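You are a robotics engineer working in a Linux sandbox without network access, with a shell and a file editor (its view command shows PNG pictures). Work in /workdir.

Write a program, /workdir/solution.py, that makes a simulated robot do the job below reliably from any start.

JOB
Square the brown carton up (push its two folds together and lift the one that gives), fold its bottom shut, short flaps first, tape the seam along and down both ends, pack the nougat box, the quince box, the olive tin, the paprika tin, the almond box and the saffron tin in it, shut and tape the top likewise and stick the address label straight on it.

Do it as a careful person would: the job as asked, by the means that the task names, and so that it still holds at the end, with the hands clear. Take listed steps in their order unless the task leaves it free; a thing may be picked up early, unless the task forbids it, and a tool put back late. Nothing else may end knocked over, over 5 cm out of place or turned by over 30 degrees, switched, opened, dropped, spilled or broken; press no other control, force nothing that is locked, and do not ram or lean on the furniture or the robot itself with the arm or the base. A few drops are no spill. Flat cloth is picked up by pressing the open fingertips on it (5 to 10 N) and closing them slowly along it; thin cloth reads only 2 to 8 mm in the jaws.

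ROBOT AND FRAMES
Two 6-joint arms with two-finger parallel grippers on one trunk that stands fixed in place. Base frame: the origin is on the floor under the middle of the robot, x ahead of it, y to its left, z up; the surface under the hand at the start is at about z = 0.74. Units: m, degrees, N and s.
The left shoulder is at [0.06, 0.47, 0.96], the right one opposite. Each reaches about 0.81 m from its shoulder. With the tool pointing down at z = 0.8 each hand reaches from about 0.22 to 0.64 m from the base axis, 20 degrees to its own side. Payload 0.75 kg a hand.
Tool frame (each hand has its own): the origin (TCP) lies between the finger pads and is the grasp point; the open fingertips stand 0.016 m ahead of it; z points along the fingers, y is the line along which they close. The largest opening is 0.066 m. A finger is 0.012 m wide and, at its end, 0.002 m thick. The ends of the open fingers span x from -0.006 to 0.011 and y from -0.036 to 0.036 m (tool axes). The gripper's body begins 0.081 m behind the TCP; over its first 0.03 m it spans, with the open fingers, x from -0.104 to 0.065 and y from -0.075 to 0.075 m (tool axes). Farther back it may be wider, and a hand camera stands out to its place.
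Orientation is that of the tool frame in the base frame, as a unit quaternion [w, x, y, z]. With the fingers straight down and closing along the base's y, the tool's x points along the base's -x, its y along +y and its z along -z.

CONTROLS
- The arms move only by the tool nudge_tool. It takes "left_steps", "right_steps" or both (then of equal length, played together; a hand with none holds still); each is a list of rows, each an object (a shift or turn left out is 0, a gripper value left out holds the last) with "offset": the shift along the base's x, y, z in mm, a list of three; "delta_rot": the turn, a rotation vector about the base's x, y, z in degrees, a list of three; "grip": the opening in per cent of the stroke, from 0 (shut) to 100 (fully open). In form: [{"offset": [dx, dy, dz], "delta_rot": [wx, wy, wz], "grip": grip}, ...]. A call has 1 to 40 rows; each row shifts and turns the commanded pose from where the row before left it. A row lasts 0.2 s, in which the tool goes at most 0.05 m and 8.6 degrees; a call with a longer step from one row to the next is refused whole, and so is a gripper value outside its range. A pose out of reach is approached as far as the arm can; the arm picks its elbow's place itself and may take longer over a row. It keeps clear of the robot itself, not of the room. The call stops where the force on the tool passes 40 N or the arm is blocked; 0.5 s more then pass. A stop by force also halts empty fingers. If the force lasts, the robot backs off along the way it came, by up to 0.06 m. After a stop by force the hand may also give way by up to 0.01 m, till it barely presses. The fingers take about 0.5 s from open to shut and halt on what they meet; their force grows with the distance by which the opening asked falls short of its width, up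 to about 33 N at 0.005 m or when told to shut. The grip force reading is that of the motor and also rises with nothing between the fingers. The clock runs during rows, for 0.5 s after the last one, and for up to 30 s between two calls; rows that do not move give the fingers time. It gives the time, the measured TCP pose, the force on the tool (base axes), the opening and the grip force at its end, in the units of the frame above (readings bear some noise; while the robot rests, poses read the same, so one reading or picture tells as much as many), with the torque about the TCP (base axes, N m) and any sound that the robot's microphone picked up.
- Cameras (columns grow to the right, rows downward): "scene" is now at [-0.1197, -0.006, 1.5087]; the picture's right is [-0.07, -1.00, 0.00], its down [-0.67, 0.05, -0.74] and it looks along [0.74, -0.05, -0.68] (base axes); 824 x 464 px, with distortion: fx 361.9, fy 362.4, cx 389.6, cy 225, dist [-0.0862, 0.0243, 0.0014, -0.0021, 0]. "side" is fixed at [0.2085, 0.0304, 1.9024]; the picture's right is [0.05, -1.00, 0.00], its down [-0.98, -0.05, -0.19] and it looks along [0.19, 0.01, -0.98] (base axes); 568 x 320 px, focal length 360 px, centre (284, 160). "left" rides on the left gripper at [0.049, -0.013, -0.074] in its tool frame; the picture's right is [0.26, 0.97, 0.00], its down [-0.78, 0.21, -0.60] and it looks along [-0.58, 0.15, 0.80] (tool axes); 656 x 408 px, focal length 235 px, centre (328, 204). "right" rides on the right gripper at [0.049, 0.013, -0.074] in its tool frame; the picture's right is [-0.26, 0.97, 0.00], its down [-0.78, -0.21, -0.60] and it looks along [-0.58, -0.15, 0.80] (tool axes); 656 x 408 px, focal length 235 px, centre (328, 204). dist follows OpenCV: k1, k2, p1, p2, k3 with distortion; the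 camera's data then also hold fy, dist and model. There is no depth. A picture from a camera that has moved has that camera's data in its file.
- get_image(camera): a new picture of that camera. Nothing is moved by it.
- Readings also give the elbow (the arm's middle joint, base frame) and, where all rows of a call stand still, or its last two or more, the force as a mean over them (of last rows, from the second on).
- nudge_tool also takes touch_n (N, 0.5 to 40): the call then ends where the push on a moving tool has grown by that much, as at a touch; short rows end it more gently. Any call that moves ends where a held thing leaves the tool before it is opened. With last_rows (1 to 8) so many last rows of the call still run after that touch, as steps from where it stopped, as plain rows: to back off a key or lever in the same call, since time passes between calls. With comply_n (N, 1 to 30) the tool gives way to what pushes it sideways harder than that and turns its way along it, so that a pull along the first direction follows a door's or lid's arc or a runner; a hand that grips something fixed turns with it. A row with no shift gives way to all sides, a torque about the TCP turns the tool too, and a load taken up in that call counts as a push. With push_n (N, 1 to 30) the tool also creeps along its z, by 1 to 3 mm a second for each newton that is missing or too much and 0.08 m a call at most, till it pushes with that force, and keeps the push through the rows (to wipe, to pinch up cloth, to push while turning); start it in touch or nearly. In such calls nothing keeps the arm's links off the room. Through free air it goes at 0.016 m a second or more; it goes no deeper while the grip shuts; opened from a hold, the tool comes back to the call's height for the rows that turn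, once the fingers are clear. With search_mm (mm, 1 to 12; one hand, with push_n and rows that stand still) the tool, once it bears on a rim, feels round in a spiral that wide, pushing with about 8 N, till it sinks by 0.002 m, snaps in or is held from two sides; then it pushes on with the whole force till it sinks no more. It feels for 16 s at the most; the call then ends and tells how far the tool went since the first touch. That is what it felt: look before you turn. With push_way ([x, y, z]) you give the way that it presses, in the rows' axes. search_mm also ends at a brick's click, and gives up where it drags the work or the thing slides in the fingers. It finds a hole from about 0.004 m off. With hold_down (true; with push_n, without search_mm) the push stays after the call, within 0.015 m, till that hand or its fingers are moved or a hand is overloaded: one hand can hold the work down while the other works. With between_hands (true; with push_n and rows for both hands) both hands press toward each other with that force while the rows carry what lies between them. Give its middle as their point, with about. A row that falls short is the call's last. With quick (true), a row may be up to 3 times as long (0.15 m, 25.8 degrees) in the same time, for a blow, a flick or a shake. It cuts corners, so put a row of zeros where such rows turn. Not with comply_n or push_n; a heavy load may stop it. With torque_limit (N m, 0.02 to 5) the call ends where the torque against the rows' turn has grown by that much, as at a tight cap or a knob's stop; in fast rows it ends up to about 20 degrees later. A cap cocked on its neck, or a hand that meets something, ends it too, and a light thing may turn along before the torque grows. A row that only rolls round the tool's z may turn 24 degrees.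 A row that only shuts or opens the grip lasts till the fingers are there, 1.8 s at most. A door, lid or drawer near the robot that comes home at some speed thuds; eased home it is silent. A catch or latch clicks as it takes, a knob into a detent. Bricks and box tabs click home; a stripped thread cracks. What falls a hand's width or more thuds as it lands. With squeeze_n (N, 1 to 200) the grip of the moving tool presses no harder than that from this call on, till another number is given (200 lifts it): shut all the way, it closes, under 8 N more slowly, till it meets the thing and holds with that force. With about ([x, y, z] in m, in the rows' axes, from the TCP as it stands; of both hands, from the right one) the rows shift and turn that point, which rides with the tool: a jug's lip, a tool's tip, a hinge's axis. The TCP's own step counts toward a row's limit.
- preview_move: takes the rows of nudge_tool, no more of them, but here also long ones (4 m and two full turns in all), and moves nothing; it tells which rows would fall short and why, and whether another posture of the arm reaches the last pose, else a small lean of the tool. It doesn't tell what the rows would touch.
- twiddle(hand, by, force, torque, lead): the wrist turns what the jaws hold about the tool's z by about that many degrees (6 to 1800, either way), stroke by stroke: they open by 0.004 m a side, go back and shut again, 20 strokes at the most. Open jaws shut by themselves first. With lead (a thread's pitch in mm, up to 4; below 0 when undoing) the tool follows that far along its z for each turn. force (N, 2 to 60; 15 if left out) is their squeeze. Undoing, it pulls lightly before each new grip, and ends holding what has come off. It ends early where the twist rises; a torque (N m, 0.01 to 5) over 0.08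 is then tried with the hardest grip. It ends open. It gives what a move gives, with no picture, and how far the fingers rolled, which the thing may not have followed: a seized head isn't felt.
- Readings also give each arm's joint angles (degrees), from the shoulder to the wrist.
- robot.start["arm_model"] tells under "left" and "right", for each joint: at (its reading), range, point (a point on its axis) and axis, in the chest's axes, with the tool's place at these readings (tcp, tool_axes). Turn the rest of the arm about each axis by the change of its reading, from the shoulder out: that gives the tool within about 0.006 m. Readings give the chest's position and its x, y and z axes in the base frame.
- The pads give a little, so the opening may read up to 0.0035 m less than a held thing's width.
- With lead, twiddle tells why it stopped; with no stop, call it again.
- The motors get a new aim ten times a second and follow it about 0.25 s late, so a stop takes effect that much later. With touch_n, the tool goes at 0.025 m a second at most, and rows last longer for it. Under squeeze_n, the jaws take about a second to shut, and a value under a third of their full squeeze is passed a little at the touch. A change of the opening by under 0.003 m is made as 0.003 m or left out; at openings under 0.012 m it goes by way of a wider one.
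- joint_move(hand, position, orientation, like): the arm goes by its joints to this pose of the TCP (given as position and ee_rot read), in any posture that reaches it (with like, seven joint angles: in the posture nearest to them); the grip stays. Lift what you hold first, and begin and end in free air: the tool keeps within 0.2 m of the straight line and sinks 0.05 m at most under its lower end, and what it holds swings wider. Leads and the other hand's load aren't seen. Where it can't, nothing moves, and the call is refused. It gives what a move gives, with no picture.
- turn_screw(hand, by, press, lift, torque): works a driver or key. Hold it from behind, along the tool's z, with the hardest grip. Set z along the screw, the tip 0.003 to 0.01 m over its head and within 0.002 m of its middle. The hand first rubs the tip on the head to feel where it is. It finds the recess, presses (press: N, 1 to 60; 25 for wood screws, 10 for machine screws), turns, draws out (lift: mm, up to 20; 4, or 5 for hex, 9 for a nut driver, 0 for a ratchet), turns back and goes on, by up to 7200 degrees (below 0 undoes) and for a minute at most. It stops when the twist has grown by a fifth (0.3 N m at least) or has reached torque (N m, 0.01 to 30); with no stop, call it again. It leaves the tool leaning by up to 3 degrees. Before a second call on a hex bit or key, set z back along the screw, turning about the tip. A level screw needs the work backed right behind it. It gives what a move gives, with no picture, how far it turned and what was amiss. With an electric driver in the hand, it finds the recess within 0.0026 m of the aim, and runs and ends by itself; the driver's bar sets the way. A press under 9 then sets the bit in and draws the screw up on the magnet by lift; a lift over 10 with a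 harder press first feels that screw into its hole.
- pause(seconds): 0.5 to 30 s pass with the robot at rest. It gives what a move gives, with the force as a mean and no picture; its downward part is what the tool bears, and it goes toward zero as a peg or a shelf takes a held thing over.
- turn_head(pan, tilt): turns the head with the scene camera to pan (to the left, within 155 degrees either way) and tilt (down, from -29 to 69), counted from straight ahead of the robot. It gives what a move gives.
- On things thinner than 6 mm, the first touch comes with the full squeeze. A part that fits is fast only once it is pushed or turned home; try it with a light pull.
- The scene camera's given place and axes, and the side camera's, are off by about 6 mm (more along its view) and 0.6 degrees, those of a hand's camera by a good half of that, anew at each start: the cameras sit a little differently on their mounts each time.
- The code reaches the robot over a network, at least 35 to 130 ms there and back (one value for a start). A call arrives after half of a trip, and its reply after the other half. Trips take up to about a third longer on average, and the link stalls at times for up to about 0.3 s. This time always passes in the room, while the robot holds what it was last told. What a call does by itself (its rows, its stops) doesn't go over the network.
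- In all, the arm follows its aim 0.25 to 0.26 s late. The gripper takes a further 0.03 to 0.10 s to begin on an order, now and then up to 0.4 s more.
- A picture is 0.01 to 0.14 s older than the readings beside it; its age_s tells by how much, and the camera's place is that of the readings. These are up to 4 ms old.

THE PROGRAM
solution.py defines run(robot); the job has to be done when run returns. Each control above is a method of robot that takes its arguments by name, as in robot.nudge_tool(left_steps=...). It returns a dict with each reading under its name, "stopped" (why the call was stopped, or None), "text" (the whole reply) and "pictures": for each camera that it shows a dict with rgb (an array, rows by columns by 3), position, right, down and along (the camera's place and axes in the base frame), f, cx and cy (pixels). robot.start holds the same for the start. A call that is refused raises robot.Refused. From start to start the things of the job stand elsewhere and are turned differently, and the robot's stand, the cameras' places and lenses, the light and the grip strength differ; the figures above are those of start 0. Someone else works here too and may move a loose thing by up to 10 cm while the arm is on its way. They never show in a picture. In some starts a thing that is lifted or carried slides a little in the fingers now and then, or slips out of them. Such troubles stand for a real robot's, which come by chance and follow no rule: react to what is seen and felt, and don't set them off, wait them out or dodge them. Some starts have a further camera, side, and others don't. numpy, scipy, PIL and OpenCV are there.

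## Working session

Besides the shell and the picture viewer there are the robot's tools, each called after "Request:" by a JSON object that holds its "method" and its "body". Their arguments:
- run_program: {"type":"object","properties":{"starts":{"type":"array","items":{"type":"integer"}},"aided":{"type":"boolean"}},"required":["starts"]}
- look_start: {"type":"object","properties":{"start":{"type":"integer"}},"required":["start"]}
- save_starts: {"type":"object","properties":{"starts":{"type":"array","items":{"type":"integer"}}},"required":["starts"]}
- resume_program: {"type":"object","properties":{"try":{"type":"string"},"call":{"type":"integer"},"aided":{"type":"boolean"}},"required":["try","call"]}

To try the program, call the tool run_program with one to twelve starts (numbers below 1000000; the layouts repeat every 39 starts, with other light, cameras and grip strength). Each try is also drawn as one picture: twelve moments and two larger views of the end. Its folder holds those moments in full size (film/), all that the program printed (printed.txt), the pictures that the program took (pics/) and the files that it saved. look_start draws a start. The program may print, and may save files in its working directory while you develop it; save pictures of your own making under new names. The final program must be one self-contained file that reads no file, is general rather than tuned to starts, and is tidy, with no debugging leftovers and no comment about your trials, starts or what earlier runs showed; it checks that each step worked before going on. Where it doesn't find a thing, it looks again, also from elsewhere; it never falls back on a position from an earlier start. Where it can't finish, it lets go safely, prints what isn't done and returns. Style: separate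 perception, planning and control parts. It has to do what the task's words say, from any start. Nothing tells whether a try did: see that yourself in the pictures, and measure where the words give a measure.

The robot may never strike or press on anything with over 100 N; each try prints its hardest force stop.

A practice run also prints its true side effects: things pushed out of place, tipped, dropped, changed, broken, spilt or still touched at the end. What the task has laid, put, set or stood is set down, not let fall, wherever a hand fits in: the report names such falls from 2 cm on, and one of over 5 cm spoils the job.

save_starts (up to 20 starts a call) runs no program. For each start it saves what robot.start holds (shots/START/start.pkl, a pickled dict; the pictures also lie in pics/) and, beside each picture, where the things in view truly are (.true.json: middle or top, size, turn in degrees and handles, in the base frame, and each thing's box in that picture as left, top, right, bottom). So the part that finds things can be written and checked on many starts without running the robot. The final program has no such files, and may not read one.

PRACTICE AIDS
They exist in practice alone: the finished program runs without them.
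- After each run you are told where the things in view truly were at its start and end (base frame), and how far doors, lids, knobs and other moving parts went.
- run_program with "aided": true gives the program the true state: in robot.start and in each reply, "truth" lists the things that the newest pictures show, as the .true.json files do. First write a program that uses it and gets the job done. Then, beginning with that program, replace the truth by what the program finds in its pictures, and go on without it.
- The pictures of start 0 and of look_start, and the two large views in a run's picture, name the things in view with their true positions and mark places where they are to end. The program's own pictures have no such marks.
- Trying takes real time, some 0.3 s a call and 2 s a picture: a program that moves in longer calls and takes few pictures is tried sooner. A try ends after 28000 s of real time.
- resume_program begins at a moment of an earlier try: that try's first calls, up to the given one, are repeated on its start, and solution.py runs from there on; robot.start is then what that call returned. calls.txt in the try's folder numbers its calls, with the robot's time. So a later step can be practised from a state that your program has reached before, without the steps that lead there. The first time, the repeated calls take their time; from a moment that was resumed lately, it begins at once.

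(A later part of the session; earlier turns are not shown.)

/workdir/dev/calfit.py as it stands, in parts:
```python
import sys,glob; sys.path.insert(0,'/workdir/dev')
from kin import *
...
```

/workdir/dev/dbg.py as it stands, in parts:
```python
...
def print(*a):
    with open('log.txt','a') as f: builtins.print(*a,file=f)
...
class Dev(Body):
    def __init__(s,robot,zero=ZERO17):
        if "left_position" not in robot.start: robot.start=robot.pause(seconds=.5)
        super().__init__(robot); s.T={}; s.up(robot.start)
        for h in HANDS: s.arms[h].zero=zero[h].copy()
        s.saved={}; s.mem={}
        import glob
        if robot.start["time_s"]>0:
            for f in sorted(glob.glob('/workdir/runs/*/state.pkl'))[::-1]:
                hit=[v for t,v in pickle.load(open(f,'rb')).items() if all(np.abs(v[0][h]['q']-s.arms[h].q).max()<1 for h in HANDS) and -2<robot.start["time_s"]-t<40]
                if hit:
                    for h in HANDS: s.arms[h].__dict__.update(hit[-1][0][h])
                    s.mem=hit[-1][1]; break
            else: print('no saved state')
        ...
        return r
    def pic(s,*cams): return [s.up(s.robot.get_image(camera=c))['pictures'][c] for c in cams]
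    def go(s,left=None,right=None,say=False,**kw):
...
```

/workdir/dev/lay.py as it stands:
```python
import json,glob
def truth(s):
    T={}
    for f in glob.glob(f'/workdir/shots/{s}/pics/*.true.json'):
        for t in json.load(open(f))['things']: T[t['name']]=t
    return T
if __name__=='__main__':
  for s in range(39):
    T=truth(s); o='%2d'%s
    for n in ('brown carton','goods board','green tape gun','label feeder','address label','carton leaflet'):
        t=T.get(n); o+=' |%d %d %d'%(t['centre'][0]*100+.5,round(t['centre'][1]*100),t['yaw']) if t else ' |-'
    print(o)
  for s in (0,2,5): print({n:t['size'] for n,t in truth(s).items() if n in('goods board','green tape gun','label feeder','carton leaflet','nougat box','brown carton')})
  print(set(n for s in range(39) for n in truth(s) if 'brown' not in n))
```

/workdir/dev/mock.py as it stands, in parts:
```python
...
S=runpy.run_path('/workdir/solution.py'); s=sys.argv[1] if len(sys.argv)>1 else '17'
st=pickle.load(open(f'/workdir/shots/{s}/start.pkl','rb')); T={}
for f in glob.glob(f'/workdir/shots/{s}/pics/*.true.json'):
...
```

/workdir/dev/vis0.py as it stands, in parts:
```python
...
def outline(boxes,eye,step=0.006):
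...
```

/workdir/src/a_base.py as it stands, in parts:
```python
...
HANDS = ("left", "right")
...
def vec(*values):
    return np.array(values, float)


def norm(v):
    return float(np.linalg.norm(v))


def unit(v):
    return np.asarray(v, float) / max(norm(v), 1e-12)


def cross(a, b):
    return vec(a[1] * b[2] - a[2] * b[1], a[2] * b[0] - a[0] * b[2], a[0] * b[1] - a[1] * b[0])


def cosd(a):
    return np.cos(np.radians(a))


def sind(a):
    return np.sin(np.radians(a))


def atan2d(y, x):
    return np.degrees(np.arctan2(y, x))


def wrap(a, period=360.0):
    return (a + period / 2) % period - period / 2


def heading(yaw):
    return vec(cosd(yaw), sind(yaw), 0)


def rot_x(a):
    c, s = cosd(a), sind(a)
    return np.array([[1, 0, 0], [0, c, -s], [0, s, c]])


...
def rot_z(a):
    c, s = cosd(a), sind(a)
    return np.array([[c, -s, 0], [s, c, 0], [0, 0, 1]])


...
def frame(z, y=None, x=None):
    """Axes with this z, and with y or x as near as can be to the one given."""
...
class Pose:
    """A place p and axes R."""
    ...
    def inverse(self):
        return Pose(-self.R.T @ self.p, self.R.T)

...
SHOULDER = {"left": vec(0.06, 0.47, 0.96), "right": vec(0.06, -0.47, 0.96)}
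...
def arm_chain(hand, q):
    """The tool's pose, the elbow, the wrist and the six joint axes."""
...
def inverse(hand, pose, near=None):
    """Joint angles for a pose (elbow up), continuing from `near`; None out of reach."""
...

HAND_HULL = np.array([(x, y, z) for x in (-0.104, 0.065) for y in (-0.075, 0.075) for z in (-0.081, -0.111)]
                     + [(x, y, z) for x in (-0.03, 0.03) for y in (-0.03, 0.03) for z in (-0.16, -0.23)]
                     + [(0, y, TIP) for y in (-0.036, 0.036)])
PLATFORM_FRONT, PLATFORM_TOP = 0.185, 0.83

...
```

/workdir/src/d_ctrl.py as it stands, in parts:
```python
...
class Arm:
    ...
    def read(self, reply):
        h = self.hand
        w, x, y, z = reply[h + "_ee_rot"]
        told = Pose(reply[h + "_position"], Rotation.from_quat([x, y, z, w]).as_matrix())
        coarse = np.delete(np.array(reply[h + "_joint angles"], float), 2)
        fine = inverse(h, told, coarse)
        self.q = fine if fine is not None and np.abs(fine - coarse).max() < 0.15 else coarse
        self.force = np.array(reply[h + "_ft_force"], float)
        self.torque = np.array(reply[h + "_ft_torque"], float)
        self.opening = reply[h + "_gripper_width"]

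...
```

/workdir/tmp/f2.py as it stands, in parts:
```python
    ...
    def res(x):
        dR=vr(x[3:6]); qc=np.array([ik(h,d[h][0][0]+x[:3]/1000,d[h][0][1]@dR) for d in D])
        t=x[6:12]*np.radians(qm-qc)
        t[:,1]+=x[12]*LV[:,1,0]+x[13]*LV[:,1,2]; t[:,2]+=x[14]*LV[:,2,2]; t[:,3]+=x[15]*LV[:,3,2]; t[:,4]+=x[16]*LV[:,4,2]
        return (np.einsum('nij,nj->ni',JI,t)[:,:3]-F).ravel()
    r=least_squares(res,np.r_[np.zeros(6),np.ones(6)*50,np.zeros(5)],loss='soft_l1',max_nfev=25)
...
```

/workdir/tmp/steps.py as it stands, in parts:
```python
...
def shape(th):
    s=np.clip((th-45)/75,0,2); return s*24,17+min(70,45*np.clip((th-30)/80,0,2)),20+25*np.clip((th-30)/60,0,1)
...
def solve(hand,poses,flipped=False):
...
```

View /workdir/tmp/b.png

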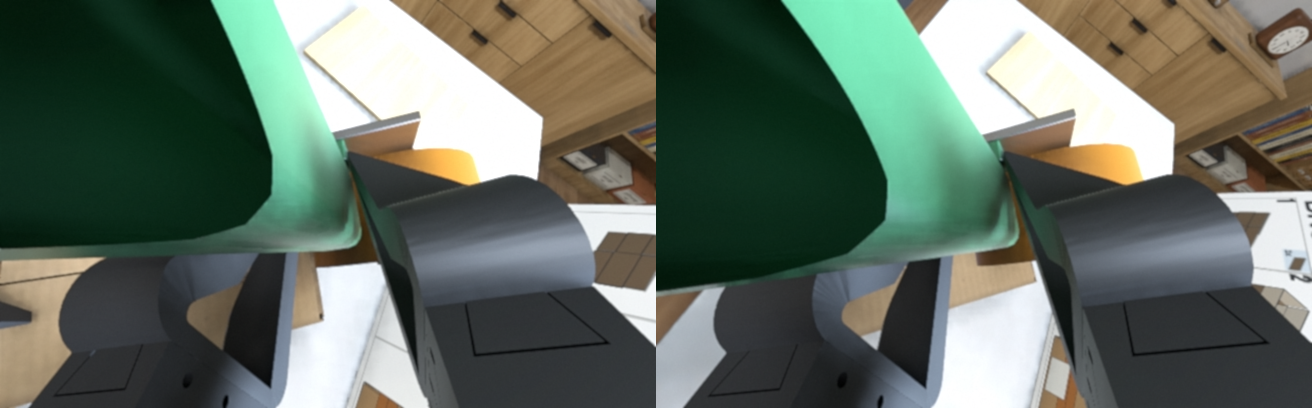

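```bash
cd /workdir; cat > src/b_vision.py <<'EOF'

# ======================================================================================
# Perception: pictures, and fitting boxes and cylinders to what they show
# ======================================================================================

TABLE = 0.74


def ramp(value, zero, one):
    return np.clip((value - zero) / (one - zero), 0, 1)


def sample(image, uv):
    """The picture's values at places given as rows by columns by 2; zero outside it."""
    uv = np.clip(uv, -99, 9999).astype(np.float32)
    return cv2.remap(image, uv[..., 0], uv[..., 1], cv2.INTER_LINEAR)


def disc(radius):
    return cv2.getStructuringElement(cv2.MORPH_ELLIPSE, (2 * int(radius) + 1,) * 2)


class View:
    """A picture, balanced on the white table, and the place of its camera."""

    def __init__(self, name, picture):
        self.name = name
        self.told = Pose(picture["position"], frame(picture["along"], x=np.array(picture["right"], float)))
        self.pose = self.told
        self.joints = None
        self.focal = vec(picture["f"], picture.get("fy", picture["f"]))
        self.centre = vec(picture["cx"], picture["cy"]) - 0.5
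        self.distortion = np.array(picture.get("dist", np.zeros(5)), float)
        self.rgb = picture["rgb"].astype(np.float32)
        self.clear = np.ones(self.rgb.shape[:2], np.float32)
        self.rgb /= self.white()
        r, g, b = cv2.split(cv2.GaussianBlur(self.rgb, (0, 0), 0.7))
        self.value = np.maximum(np.maximum(r, g), b)
        self.saturation = (self.value - np.minimum(np.minimum(r, g), b)) / (self.value + 0.03)
        self.hue = atan2d((g - b) * 0.866, r - (g + b) / 2)

    def white(self):
        table = np.stack(np.meshgrid(np.linspace(0.3, 0.6, 30), np.linspace(-0.6, 0.6, 90), [TABLE]), -1)[:, :, 0]
        for pixels in (sample(self.rgb, self.project(table)).reshape(-1, 3), self.rgb[::4, ::4].reshape(-1, 3)):
            pixels = pixels[pixels.min(1) > np.maximum(0.8 * pixels.max(1), 110)]
            if len(pixels) > 100:
                bluish = pixels[:, 2] / pixels[:, 0]
                pixels = pixels[bluish >= np.percentile(bluish, 30)]
                return np.median(pixels[pixels.min(1) >= np.median(pixels.min(1))], 0)
        return np.float32(215)

    def project(self, points, pose=None):
        local = (pose or self.pose).inverse() @ points
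        flat = local[..., :2] / np.maximum(local[..., 2:], 1e-3)
        if self.distortion.any():
            k1, k2, p1, p2, _ = self.distortion
            square = np.minimum((flat ** 2).sum(-1, keepdims=True), 4)
            skew = 2 * (flat @ (p2, p1))[..., None]
            flat = flat * (1 + k1 * square + k2 * square ** 2 + skew) + square * (p2, p1)
        return flat * self.focal + self.centre

    def hide(self, balls):
        """Marks where the robot, given as balls (x, y, z, radius), is in the picture."""
        height, width = self.clear.shape
        uv = np.stack(np.meshgrid(np.arange(1.5, width, 4), np.arange(1.5, height, 4)), -1)
        flat = cv2.undistortPoints(((uv - self.centre) / self.focal).reshape(-1, 1, 2), np.eye(3), self.distortion)
        rays = np.c_[flat[:, 0], np.ones(len(flat))]
        rays /= np.linalg.norm(rays, axis=1, keepdims=True)
        middles = self.pose.inverse() @ balls[:, :3]
        grazing = (middles ** 2).sum(1) - balls[:, 3] ** 2
        hit = (rays @ middles[grazing > 0].T > np.sqrt(grazing[grazing > 0])).any(1)
        self.clear = cv2.resize(np.float32(~hit).reshape(uv.shape[:2]), (width, height))

    def tint(self, hue, width, least, most=2.0):
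        """How well each pixel has this hue, and a saturation between least and most."""
        return np.float32(ramp(np.abs(wrap(self.hue - hue)), width + 5, width - 1)
                          * ramp(self.saturation, least - 0.05, least + 0.05)
                          * ramp(self.saturation, most + 0.05, most - 0.05))

    def on_plane(self, image, middle, radius, cell):
        """The picture as seen from above on the level plane through middle: x along rows, y down."""
        steps = np.arange(-round(radius / cell), round(radius / cell) + 1) * cell
        uv = self.project(np.stack(np.meshgrid(steps, steps, [0]), -1)[:, :, 0] + middle)
        return sample(image, uv) * sample(self.clear, uv)


class Box:
    """A box with these half sizes."""
    CORNERS = np.array(list(itertools.product((-1, 1), repeat=3)), float)
    EDGES = [(np.eye(3)[a], np.eye(3)[(a + 1) % 3] * i, np.eye(3)[(a + 2) % 3] * j)
             for a in range(3) for i in (-1, 1) for j in (-1, 1)]

    def __init__(self, pose, half):
        self.pose, self.half = pose, np.array(half, float)

    def corners(self):
        return self.pose @ (self.CORNERS * self.half)

    def edges(self, eye, step):
        """In its own axes, for an eye there: points on the edges in sight, their direction, and the way out."""
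        found = [np.zeros((0, 9))]
        for along, one, other in self.EDGES:
            facing = sum(eye @ side > abs(self.half @ side) for side in (one, other))
            count = int(2 * (self.half @ along) / step)
            if count and (facing == 1 or facing == 2 and self.half.min() > 0.004):
                middle = (one + other) * self.half
                out = unit(cross(along, middle - eye) if facing == 1 else one + other)
                points = middle + np.outer((np.arange(count) + 0.5) / count * 2 - 1, along * self.half)
                found.append(np.c_[points, np.tile(np.r_[along, out * np.sign(out @ middle)], (count, 1))])
        return np.split(np.concatenate(found), 3, axis=1)

    def blocks(self, eye, points, beyond=False):
        """Which rays from the eye meet it before their point (or, with beyond, anywhere)."""
        start, way = (eye - self.pose.p) @ self.pose.R, (points - eye) @ self.pose.R + 1e-12
        near, far = (-self.half - start) / way, (self.half - start) / way
        enters, leaves = np.minimum(near, far).max(1), np.maximum(near, far).min(1)
        return (enters < leaves) & (leaves > 0) & (beyond | (enters < 1))

    def distance(self, points):
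        outside = np.abs(self.pose.inverse() @ points) - self.half
        return np.linalg.norm(np.maximum(outside, 0), axis=-1) + np.minimum(outside.max(-1), 0)


class Cylinder(Box):
    """A cylinder about its z."""
    CORNERS = np.array([(cosd(a), sind(a), z) for a in range(0, 360, 20) for z in (-1, 1)])

    def __init__(self, pose, radius, half_height):
        super().__init__(pose, (radius, radius, half_height))

    def edges(self, eye, step):
        radius, _, height = self.half
        angles = np.linspace(0, 360, max(8, int(2 * np.pi * radius / step)), endpoint=False)
        out = np.c_[cosd(angles), sind(angles), 0 * angles]
        found = []
        for end in (-1, 1):
            rim, along = out * radius + Z * end * height, np.cross(Z, out)
            way = np.cross(along, rim - eye)
            way *= np.sign((way * rim).sum(1, keepdims=True)) / np.linalg.norm(way, axis=1, keepdims=True)
            found.append(np.c_[rim, along, way][(end * eye[2] > height) | (out @ eye > radius)])
            grazing = np.degrees(np.arccos(radius / max(norm(eye[:2]), radius)))
            side = heading(atan2d(eye[1], eye[0]) + end * grazing)
            found += [np.r_[side * radius + Z * z, Z, side][None] for z in np.arange(step - height, height, step)]
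        return np.split(np.concatenate(found), 3, axis=1)

    def blocks(self, eye, points, beyond=False):
        start, way = (eye - self.pose.p) @ self.pose.R, (points - eye) @ self.pose.R + 1e-12
        square = (way[:, :2] ** 2).sum(1)
        nearest = -(way[:, :2] @ start[:2]) / square
        chord = np.sqrt(np.maximum(nearest ** 2 - (start[:2] @ start[:2] - self.half[0] ** 2) / square, 0))
        low, high = np.sort([(-self.half[2] - start[2]) / way[:, 2], (self.half[2] - start[2]) / way[:, 2]], axis=0)
        enters, leaves = np.maximum(low, nearest - chord), np.minimum(high, nearest + chord)
        return (enters < leaves) & (leaves > 0) & (beyond | (enters < 1))

    def distance(self, points):
        local = self.pose.inverse() @ points
        outside = np.stack([np.linalg.norm(local[..., :2], axis=-1), np.abs(local[..., 2])], -1) - self.half[1:]
        return np.linalg.norm(np.maximum(outside, 0), axis=-1) + np.minimum(outside.max(-1), 0)


class Outline:
    """Points on the edges of some parts that a view should show, and the edges found near them."""

    def __init__(self, parts, view, only=None, screens=()):
        eye, rows = view.pose.p, []
        for i in range(len(parts)) if only is None else only:
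            pose = parts[i].pose
            local, along, out = parts[i].edges(pose.inverse() @ eye, max(4 * norm(pose.p - eye) / view.focal[0], 0.003))
            rows.append(np.c_[np.full(len(local), i), local, pose @ local, along @ pose.R.T, out @ pose.R.T])
        index, local, points, along, out = np.split(np.concatenate(rows), [1, 4, 7, 10], axis=1)
        uv = view.project(points)
        tangent = view.project(points + along * 1e-4) - uv
        normal = tangent[:, ::-1] * (1, -1) / (np.linalg.norm(tangent, axis=1, keepdims=True) + 1e-12)
        normal *= np.sign(((view.project(points + out * 1e-4) - uv) * normal).sum(1, keepdims=True))
        keep = (points - eye) @ view.pose.R[:, 2] > 0.02
        if len(uv):
            keep &= sample(view.clear, uv[None])[0] > 0.99
        keep &= ~np.any([part.blocks(eye, points + out * 0.0012) for part in [*parts, *screens]], axis=0)
        self.view, self.index, self.local = view, index[keep, 0].astype(int), local[keep]
        self.uv, self.normal = uv[keep], normal[keep]
        self.rim = ~np.any([part.blocks(eye, (points + out * 0.003)[keep], True) for part in parts], axis=0)
        self.offset, self.strength = np.zeros((2, keep.sum()))

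    def search(self, reach, tint=None):
        """Seeks within reach pixels across each edge: on the rim for the end of the tint, else for any step."""
        if not len(self.uv):
            return self
        steps = np.arange(-reach - 3, reach + 4)
        across = self.uv[:, None] + self.normal[:, None] * steps[:, None]
        lines = [across + self.normal[:, None, ::-1] * (side, -side) for side in (-1.3, 0, 1.3)]
        colour = sum(sample(self.view.rgb, line) for line in lines) / 3

        def step_in(values):
            return (values[:, 4:-2] + values[:, 5:-1] - values[:, 2:-4] - values[:, 1:-5]) / 2

        change = step_in(colour)
        strength = np.linalg.norm(change, axis=2) / (colour[:, 3:-3].mean(2) + 0.25) * 2.5
        if tint is not None:
            fading = -step_in(sum(sample(tint, line) for line in lines) / 3)
            strength = np.where(self.rim[:, None], fading * (1 + 0.2 * np.tanh(strength)), strength * (reach <= 4))
            change = change - 0.85 * change.mean(2, keepdims=True) * self.rim[:, None, None]
        strength = strength * (sample(self.view.clear, across)[:, 3:-3] > 0.99)
        best = (strength * (1 - 0.35 * np.abs(steps[3:-3]) / (reach + 1))).argmax(1)
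        rows = np.arange(len(best))
        window = colour[rows[:, None], best[:, None] + np.arange(7)]
        slope = np.maximum(np.einsum("nsc,nc->ns", np.diff(window, axis=1), change[rows, best]), 0) ** 2 + 1e-12
        self.offset = best - reach + slope @ np.arange(-2.5, 3) / slope.sum(1)
        self.strength = np.minimum(strength[rows, best], 1)
        return self

    def misses(self, parts, pose=None):
        """How many pixels each point, as these parts have it, lies off the edge found for it."""
        axes, places = np.array([part.pose.R for part in parts]), np.array([part.pose.p for part in parts])
        points = places[self.index] + np.einsum("nij,nj->ni", axes[self.index], self.local)
        return ((self.view.project(points, pose) - self.uv) * self.normal).sum(1) - self.offset


def fit(model, guess, spread, views, tint=None, reaches=(10, 6, 3, 2), cameras=None, screens=(), prior=None):
    """Adjusts the numbers of a model till its edges lie on those in the views.

    model turns the numbers into parts, cameras (if given) into the views' poses; spread tells how
    far each may be off. Returns them and the share of the rim that was found where it should be.
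    """
    x, spread = np.array(guess, float), np.array(spread, float)
    prior = x.copy() if prior is None else prior
    tints = [tint and tint(view) for view in views]

    def misses(x):
        parts, poses = model(x), cameras(x) if cameras else [None] * len(views)
        return np.concatenate([outline.misses(parts, pose) for outline, pose in zip(outlines, poses)])

    for reach in reaches:
        for view, pose in zip(views, cameras(x) if cameras else ()):
            view.pose = pose
        outlines = [Outline(model(x), view, screens=screens).search(reach, t) for view, t in zip(views, tints)]
        trust = ramp(np.concatenate([outline.strength for outline in outlines]), 0.15, 0.5)
        left = misses(x)
        slopes = np.array([(misses(x + d * 1e-3) - left) / 1e-3 for d in np.diag(spread)]).T
        move = np.zeros(len(x))
        for scale in np.linspace(max(reach / 2, 0.7), max(reach / 6, 0.7), 6):
            weighted = slopes.T * trust / (1 + ((left + slopes @ move) / scale) ** 2) / (4 + scale ** 2)
            move = -np.linalg.solve(weighted @ slopes + np.eye(len(x)), weighted @ left + (x - prior) / spread)
        x = x + move * spread
    rim = np.concatenate([outline.rim for outline in outlines])
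    found = rim & (trust > 0.3) & (np.abs(misses(x)) < 1.5)
    return x, found.sum() / max(rim.sum(), 20)


def match(view, likeness, model, middle, radius, yaws, cell=0.003):
    """Seeks a thing within radius of middle, by its likeness in each pixel.

    model turns (x, y, yaw) into parts. Returns the best (x, y, yaw) and its score, 1 at best.
    """
    eye, shadows = view.pose.p, []
    for yaw in yaws:
        rays = [part.corners() - eye for part in model(vec(*middle[:2], yaw))]
        shadows.append([(eye + r * (middle[2] - eye[2]) / np.minimum(r[:, 2:], -0.02) - middle)[:, :2] for r in rays])
    border = 0.012
    half = int(np.ceil((max(np.abs(s).max() for shadow in shadows for s in shadow) + border) / cell)) + 1
    seen = view.on_plane(2 * likeness - 1, middle, (round(radius / cell) + half) * cell, cell)
    best = (-9.0, None)
    for yaw, shadow in zip(yaws, shadows):
        inside = np.zeros((2 * half + 1,) * 2, np.float32)
        for points in shadow:
            cv2.fillConvexPoly(inside, cv2.convexHull(np.int32((points / cell + half) * 16)), 1, shift=4)
        ring = cv2.dilate(inside, disc(border / cell)) - inside
        scores = cv2.matchTemplate(seen, 0.6 * inside / inside.sum() - 0.4 * ring / ring.sum(), cv2.TM_CCORR)
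        _, score, _, place = cv2.minMaxLoc(scores)
        if score > best[0]:
            best = (score, vec(*(middle[:2] + (np.array(place) - len(scores) // 2) * cell), yaw))
    return best[1], best[0]
EOF
cat > src/c_things.py <<'EOF'

# ======================================================================================
# Perception: the things of the job
# ======================================================================================

LYING, ON_FLAPS, UPRIGHT = "lying", "on its flaps", "upright"
LENGTH, WIDTH, HEIGHT, CARD, FLAP = 0.21, 0.14, 0.096, 0.004, 0.071
FAR, LEFT, NEAR, RIGHT = range(4)


def brown(view):
    return view.tint(32, 8, 0.24, 0.62)


class Carton:
    """The carton as a tube: x along its long walls, z toward the end that is being worked on.

    corner is the angle between the walls; flaps tells how far those of that end are folded in.
    """

    def __init__(self, x, y, yaw, corner, stance, flaps=(0, 0, 0, 0)):
        self.numbers, self.stance, self.flaps = vec(x, y, yaw, corner), stance, np.array(flaps, float)
        self.yaw, self.corner, self.u = yaw, corner, heading(yaw)
        self.w = cross(Z, self.u)
        if stance == LYING:
            self.pose = Pose(vec(x, y, TABLE + CARD + WIDTH / 2 * sind(corner)), frame(-self.w, x=self.u))
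        else:
            self.pose = Pose(vec(x, y, TABLE + HEIGHT / 2 + (FLAP if stance == ON_FLAPS else CARD / 2)), rot_z(yaw))
        self.middle = self.pose.p
        self.top = self.middle + Z * (HEIGHT + CARD) / 2

    def moved(self, numbers):
        return Carton(*numbers, *self.numbers[len(numbers):], self.stance, self.flaps)

    def with_flaps(self, flaps):
        return Carton(*self.numbers, self.stance, flaps)

    def wall(self, side):
        """The middle of a wall, with its y outward."""
        slant = heading(self.corner)
        centre, along = (slant * WIDTH / 2, X) if side % 2 else (X * LENGTH / 2, -slant)
        sign = 1 if side < 2 else -1
        out = cross(Z, along)
        return self.pose @ Pose(sign * (centre + out * CARD / 2), np.column_stack([sign * along, sign * out, Z]))

    def hinge(self, side, end=1):
        """The middle of a flap's crease, with its y outward and its z along the unfolded flap."""
        return self.wall(side) @ Pose(Z * end * (HEIGHT / 2 - (0 if side % 2 else CARD)), np.diag([end, 1.0, end]))

    def flap(self, side, angle, end=1):
        pose = self.hinge(side, end) @ Pose(np.zeros(3), rot_x(angle)) @ Pose(Z * (FLAP + 0.001) / 2, np.eye(3))
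        return Box(pose, ((LENGTH if side % 2 else WIDTH) / 2 - 0.0025, CARD / 2, (FLAP - 0.001) / 2))

    def parts(self):
        """The four flaps of the working end, the walls, and the other flaps."""
        return ([self.flap(side, self.flaps[side]) for side in range(4)]
                + [Box(self.wall(side), ((LENGTH if side % 2 else WIDTH) / 2, CARD / 2, HEIGHT / 2)) for side in range(4)]
                + [self.flap(side, 0, -1) for side in range(4) if self.stance != UPRIGHT])

    def model(self, numbers):
        return self.moved(numbers).parts()


def find_flat_carton(view):
    """The flat carton anywhere before the robot, and how sure that is."""
    flat = Carton(0.42, 0.05, 0, 2, LYING)
    rough, _ = match(view, brown(view), flat.model, flat.middle, 0.25, range(-180, 0, 6), 0.006)
    place, support = fit(flat.model, rough, (0.02, 0.02, 6), [view], brown, (8, 5, 3))

    def creases(carton):
        uv = view.project(carton.pose @ np.array([(-0.035 + dx, 0.004, z) for dx in (-0.012, -0.002, 0, 0.002, 0.012)
                                                  for z in (-0.1, -0.085, -0.07, 0.07, 0.085, 0.1)]))
        shade = np.median(sample(view.rgb.mean(2), uv.reshape(5, -1, 2)), axis=1)
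        return (shade[0] + shade[4]) / 2 - shade[1:4].min()

    return max((flat.moved(place + (0, 0, turn)) for turn in (0, 180)), key=creases), support


GOODS = {  # size, and hue, its tolerance and least saturation
    "nougat box": ((0.100, 0.042, 0.024), None),
    "quince box": ((0.066, 0.046, 0.034), (29, 8, 0.54)),
    "olive tin": ((0.066, 0.044, 0.030), (92, 20, 0.25)),
    "paprika tin": ((0.050, 0.036, 0.040), (3, 10, 0.45)),
    "almond box": ((0.060, 0.040, 0.036), (-145, 15, 0.35)),
    "saffron tin": ((0.042, 0.034, 0.024), (50, 7, 0.55)),
}
BOARD = vec(0.2, 0.3, 0.01)


def lying_box(size, foot):
    """The model of a box that stands level; a fourth number, if any, raises it."""
    return lambda x: [Box(Pose(vec(x[0], x[1], foot + size[2] / 2 + sum(x[3:])), rot_z(x[2])), np.array(size) / 2)]


def pale_wood(view):
    return view.tint(41, 7, 0.12, 0.31)


def lettered_cream(view):
    """Pale, with dark lettering near."""
    stroke = disc(max(2, 0.007 * view.focal[0] / (view.pose.p[2] - TABLE)))
    paper = cv2.morphologyEx(view.rgb, cv2.MORPH_CLOSE, stroke)
    light = paper.max(2)
    pale = ramp((light - paper.min(2)) / (light + 0.03), 0.19, 0.11) * ramp(light, 0.6, 0.8)
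    ink = ramp((paper - view.rgb).mean(2) / (light + 0.03), 0.08, 0.2) * cv2.erode(pale, disc(1))
    return np.float32(pale * ramp(cv2.blur(cv2.dilate(ink, stroke), (2 * len(stroke) - 1,) * 2), 0.05, 0.4))


def goods_tint(name):
    colour = GOODS[name][1]
    return colour and (lambda view: view.tint(*colour))


def find_goods(name, views, middle, radius, foot=TABLE + BOARD[2], screens=()):
    """One of the goods as a box, sought in the first view, and how sure that is."""
    size, tint = GOODS[name][0], goods_tint(name)
    model = lying_box(size, foot)
    sought = model if tint else lying_box((*size[:2], 0), foot + size[2])
    likeness, place = (tint or lettered_cream)(views[0]), middle[:2]
    for span in (radius, 0.02):
        place, score = match(views[0], likeness, sought, vec(*place[:2], foot + size[2]), span, range(0, 180, 6), 0.002)
    place, support = fit(model, place, (0.005, 0.005, 6), views, tint, (4, 3, 2), screens=screens)
    return model(place)[0], min(2 * score, support)


def find_board(view):
    model = lying_box(BOARD, TABLE)
    wares = np.max([goods_tint(name)(view) for name in GOODS if goods_tint(name)], axis=0)
    likeness = np.maximum(pale_wood(view), 0.8 * wares)
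    place, score = match(view, likeness, model, vec(0.48, 0.38, TABLE), 0.25, range(0, 180, 5), 0.005)
    place, _ = fit(model, place, (0.01, 0.01, 5), [view], pale_wood, (5, 3))
    return model(place)[0], score


ROLLER = 0.012
GUN_HEIGHT = TABLE + 0.029


def gun_parts(pose):
    """The hub, handle and roll of the tape gun: its origin is in the roller, x to the nose, y to the roll."""
    def at(*place):
        return pose @ Pose(vec(*place), np.eye(3))

    return [Cylinder(at(-0.115, 0.062, 0), 0.038, 0.026), Box(at(-0.233, 0.0355, 0), (0.06, 0.012, 0.016)),
            Cylinder(at(-0.115, 0.062, 0), 0.0525, 0.024)]


def lying_gun(x):
    """The gun's pose on the table, from the place of its middle."""
    return Pose(vec(x[0], x[1], GUN_HEIGHT), rot_z(x[2])) @ Pose(vec(0.14, -0.052, 0), np.eye(3))


def gun_green(view):
    return view.tint(145, 25, 0.22)


def gun_colours(view):
    return np.maximum(gun_green(view), view.tint(30, 9, 0.46))


def find_gun(views, middle, radius):
    def greens(x):
        hub, handle, _ = gun_parts(lying_gun(x))
        return [Cylinder(hub.pose + Z * hub.half[2], hub.half[0], 0), handle]

    place = middle
    for span, yaws in ((radius, range(-180, 180, 8)), (0.02, None)):
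        place, score = match(views[0], gun_green(views[0]), greens, vec(*place[:2], GUN_HEIGHT + 0.02), span,
                             yaws or place[2] + np.arange(-8, 9, 2))
    place, support = fit(lambda x: gun_parts(lying_gun(x)), place, (0.006, 0.006, 4), views, gun_colours, (4, 3, 2))
    return lying_gun(place), min(2 * score, support)


LABEL = vec(0.09, 0.06, 0)
LABEL_HEIGHT = TABLE + 0.075
FEEDER = vec(0.09, 0.11, 0.074)


def feeder_parts(x):
    """The label and the feeder under it, from the label's middle and the way into the feeder."""
    label = Pose(vec(x[0], x[1], LABEL_HEIGHT), rot_z(x[2]))
    return [Box(label, LABEL / 2), Box(label @ Pose(vec(0.038, 0, -0.038), np.eye(3)), FEEDER / 2)]


def dark(view):
    return np.float32(ramp(view.value, 0.68, 0.55) * ramp(np.abs(wrap(view.hue - 30)) + 99 * (view.saturation < 0.2), 40, 60))


def find_label(views, middle, radius):
    view = views[0]
    shade = dark(view)
    size = 0.075 * view.focal[0] / norm(view.pose.p - vec(*middle[:2], LABEL_HEIGHT))
    body = cv2.morphologyEx(shade * view.clear, cv2.MORPH_CLOSE, disc(size / 2))
    place, _ = match(view, body, lambda x: feeder_parts(x)[1:], vec(*middle[:2], LABEL_HEIGHT), radius, range(-80, 81, 8))
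    paper = np.float32(cv2.morphologyEx(ramp(view.value, 0.75, 0.9), cv2.MORPH_CLOSE, disc(size / 16)))
    place, score = match(view, paper, lambda x: feeder_parts(x)[:1], vec(*place[:2], LABEL_HEIGHT), 0.02,
                         place[2] + np.arange(-16, 17, 2), 0.002)
    place, support = fit(feeder_parts, place, (0.005, 0.005, 4), views, None, (4, 3, 2))
    return feeder_parts(place), min(2 * score, support)
EOF
python3 - <<'EOF'
s=open('/workdir/src/a_base.py').read()
s=s.replace('''


HAND_HULL =''','''

def hand_balls(opening):
    """The hand as balls (x, y, z, radius) in the tool's axes."""
    fingers = [(0.0025, side * (opening / 2 + 0.7 * r - 0.004), z, r) for side in (-1, 1)
               for z, r in zip(np.linspace(0.009, -0.066, 8), np.linspace(0.008, 0.023, 8))]
    rail = [(0, y, -0.1, 0.027) for y in (-0.055, -0.025, 0.025, 0.055)]
    cameras = [(-0.078, 0, -0.105, 0.032), (-0.04, 0, -0.12, 0.022), (0.048, 0, -0.095, 0.021)]
    return np.array(fingers + rail + cameras + [(0, 0, -0.135, 0.038), (0, 0, -0.175, 0.036)])


def arm_balls(hand, q, opening):
    tool, elbow, wrist, _ = arm_chain(hand, q)
    balls = hand_balls(opening)
    links = np.r_[np.linspace(wrist, elbow, 8), np.linspace(elbow, SHOULDER[hand], 7)[1:]]
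    return np.r_[np.c_[tool @ balls[:, :3], balls[:, 3]], np.c_[links, np.full(len(links), 0.045)]]


HAND_HULL =''')
open('/workdir/src/a_base.py','w').write(s)
EOF
cat > dev/vz.py <<'EOF'
"""offline helpers: from vz import *"""
import sys,glob,json,pickle,time
sys.path.insert(0,'/workdir/dev')
exec(''.join(open(f).read() for f in sorted(glob.glob('/workdir/src/[a-e]*.py'))))
from lay import truth
np.set_printoptions(precision=1,suppress=True,linewidth=200)
def mm(v): return (np.asarray(v)*1000).round().astype(int).tolist()
def load(f):
    p=json.load(open(f[:-4]+'.json')); p['rgb']=cv2.imread(f)[...,::-1]; return p
def draw(view,things,box=None,k=2,size=None,reach=0,tint=None):
    im=np.uint8(np.clip(view.rgb*215*(.6+.4*view.clear[...,None]),0,255))[...,::-1]; O=[Outline(p,view) for p in things]
    if box is None:
        uv=np.concatenate([o.uv for o in O]+[np.zeros((0,2))]); uv=uv if len(uv) else np.array([[0,0],[600,400.]]); c=(uv.min(0)+uv.max(0))/2; r=(uv.max(0)-uv.min(0))/2+8
        s=np.array(size or (2*r*k)); r=s/2*max(2*r/s); box=np.r_[c-r,c+r]
    box=np.array(box,float); k=size[0]/(box[2]-box[0]) if size else k; size=size or tuple(int(x) for x in (box[2:]-box[:2])*k)
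    im=cv2.warpAffine(np.ascontiguousarray(im),np.array([[k,0,-k*box[0]],[0,k,-k*box[1]]]),size,flags=cv2.INTER_CUBIC)
    for o in O:
        for u,r in zip(o.uv,o.rim): cv2.circle(im,tuple(((u-box[:2])*k).round().astype(int).tolist()),1,(255,0,255) if r else (255,255,0),-1)
    return im
def montage(ims,cols,out='/workdir/tmp/a.png',names=()):
    for im,n in zip(ims,names): cv2.putText(im,str(n),(3,14),0,.5,(0,0,255),1)
    ims=ims+[ims[0]*0]*(-len(ims)%cols); cv2.imwrite(out,np.vstack([np.hstack(ims[i:i+cols]) for i in range(0,len(ims),cols)]))
def shot(s,cam):
    st=pickle.load(open(f'/workdir/shots/{s}/start.pkl','rb')); v=View(cam,st['pictures'][cam])
    v.hide(np.concatenate([arm_balls(h,np.delete(st[h+'_joint angles'],2),.066) for h in HANDS])); return v
EOF
cat > tmp/t.py <<'EOF'
from vz import *
ims=[]
for s in range(39):
    t0=time.time(); v=shot(s,'scene'); T=truth(s); o='%2d'%s
    c,q=find_flat_carton(v); t=T.get('brown carton')
    o+=' C%.2f'%q+(' %s %d'%(mm((c.middle-c.u*.07-t['centre'])[:2]),wrap(c.yaw-t['yaw'])) if t else ' yaw %d'%wrap(c.yaw))
    bd,q=find_board(v); t=T.get('goods board'); o+=' B%.2f'%q+(' %s %d'%(mm((bd.pose.p-t['centre'])[:2]),wrap(atan2d(*bd.pose.R[1::-1,0])-t['yaw'],180)) if t else '')
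    G=[]
    for n in GOODS:
        g,q=find_goods(n,[v],bd.pose.p,.17); G.append([g]); t=T.get(n); e=norm((g.pose.p-t['centre'])[:2]) if t else 0; a=wrap(atan2d(*g.pose.R[1::-1,0])-t['yaw'],180) if t else 0
        if e>.022 or abs(a)>8 or q<.5: o+=' %s %.2f %d %d'%(n[:3],q,e*1000,a)
    g,q=find_gun([v],vec(.43,-.28,0),.22); o+=' G%.2f'%q
    l,q=find_label([v],vec(.44,-.45,0),.18); t=T['address label']; o+=' L%.2f %s %d'%(q,mm((l[0].pose.p-t['centre'])[:2]),wrap(atan2d(*l[0].pose.R[1::-1,0])-90-t['yaw']))
    if s<20: print(o,'%.1fs'%(time.time()-t0))
    if s in (2,5,33,35): ims.append(draw(v,[c.parts(),[bd],gun_parts(g),l]+G,size=(760,330)))
montage(ims,2)
EOF
PYTHONPATH=dev python3 tmp/t.py
```

```text
Traceback (most recent call last):
  File "/workdir/tmp/t.py", line 1, in <module>
    from vz import *
  File "/workdir/dev/vz.py", line 4, in <module>
    exec(''.join(open(f).read() for f in sorted(glob.glob('/workdir/src/[a-e]*.py'))))
    ~~~~^^^^^^^^^^^^^^^^^^^^^^^^^^^^^^^^^^^^^^^^^^^^^^^^^^^^^^^^^^^^^^^^^^^^^^^^^^^^^^
  File "<string>", line 4, in <module>
ModuleNotFoundError: No module named 'cv2'
```

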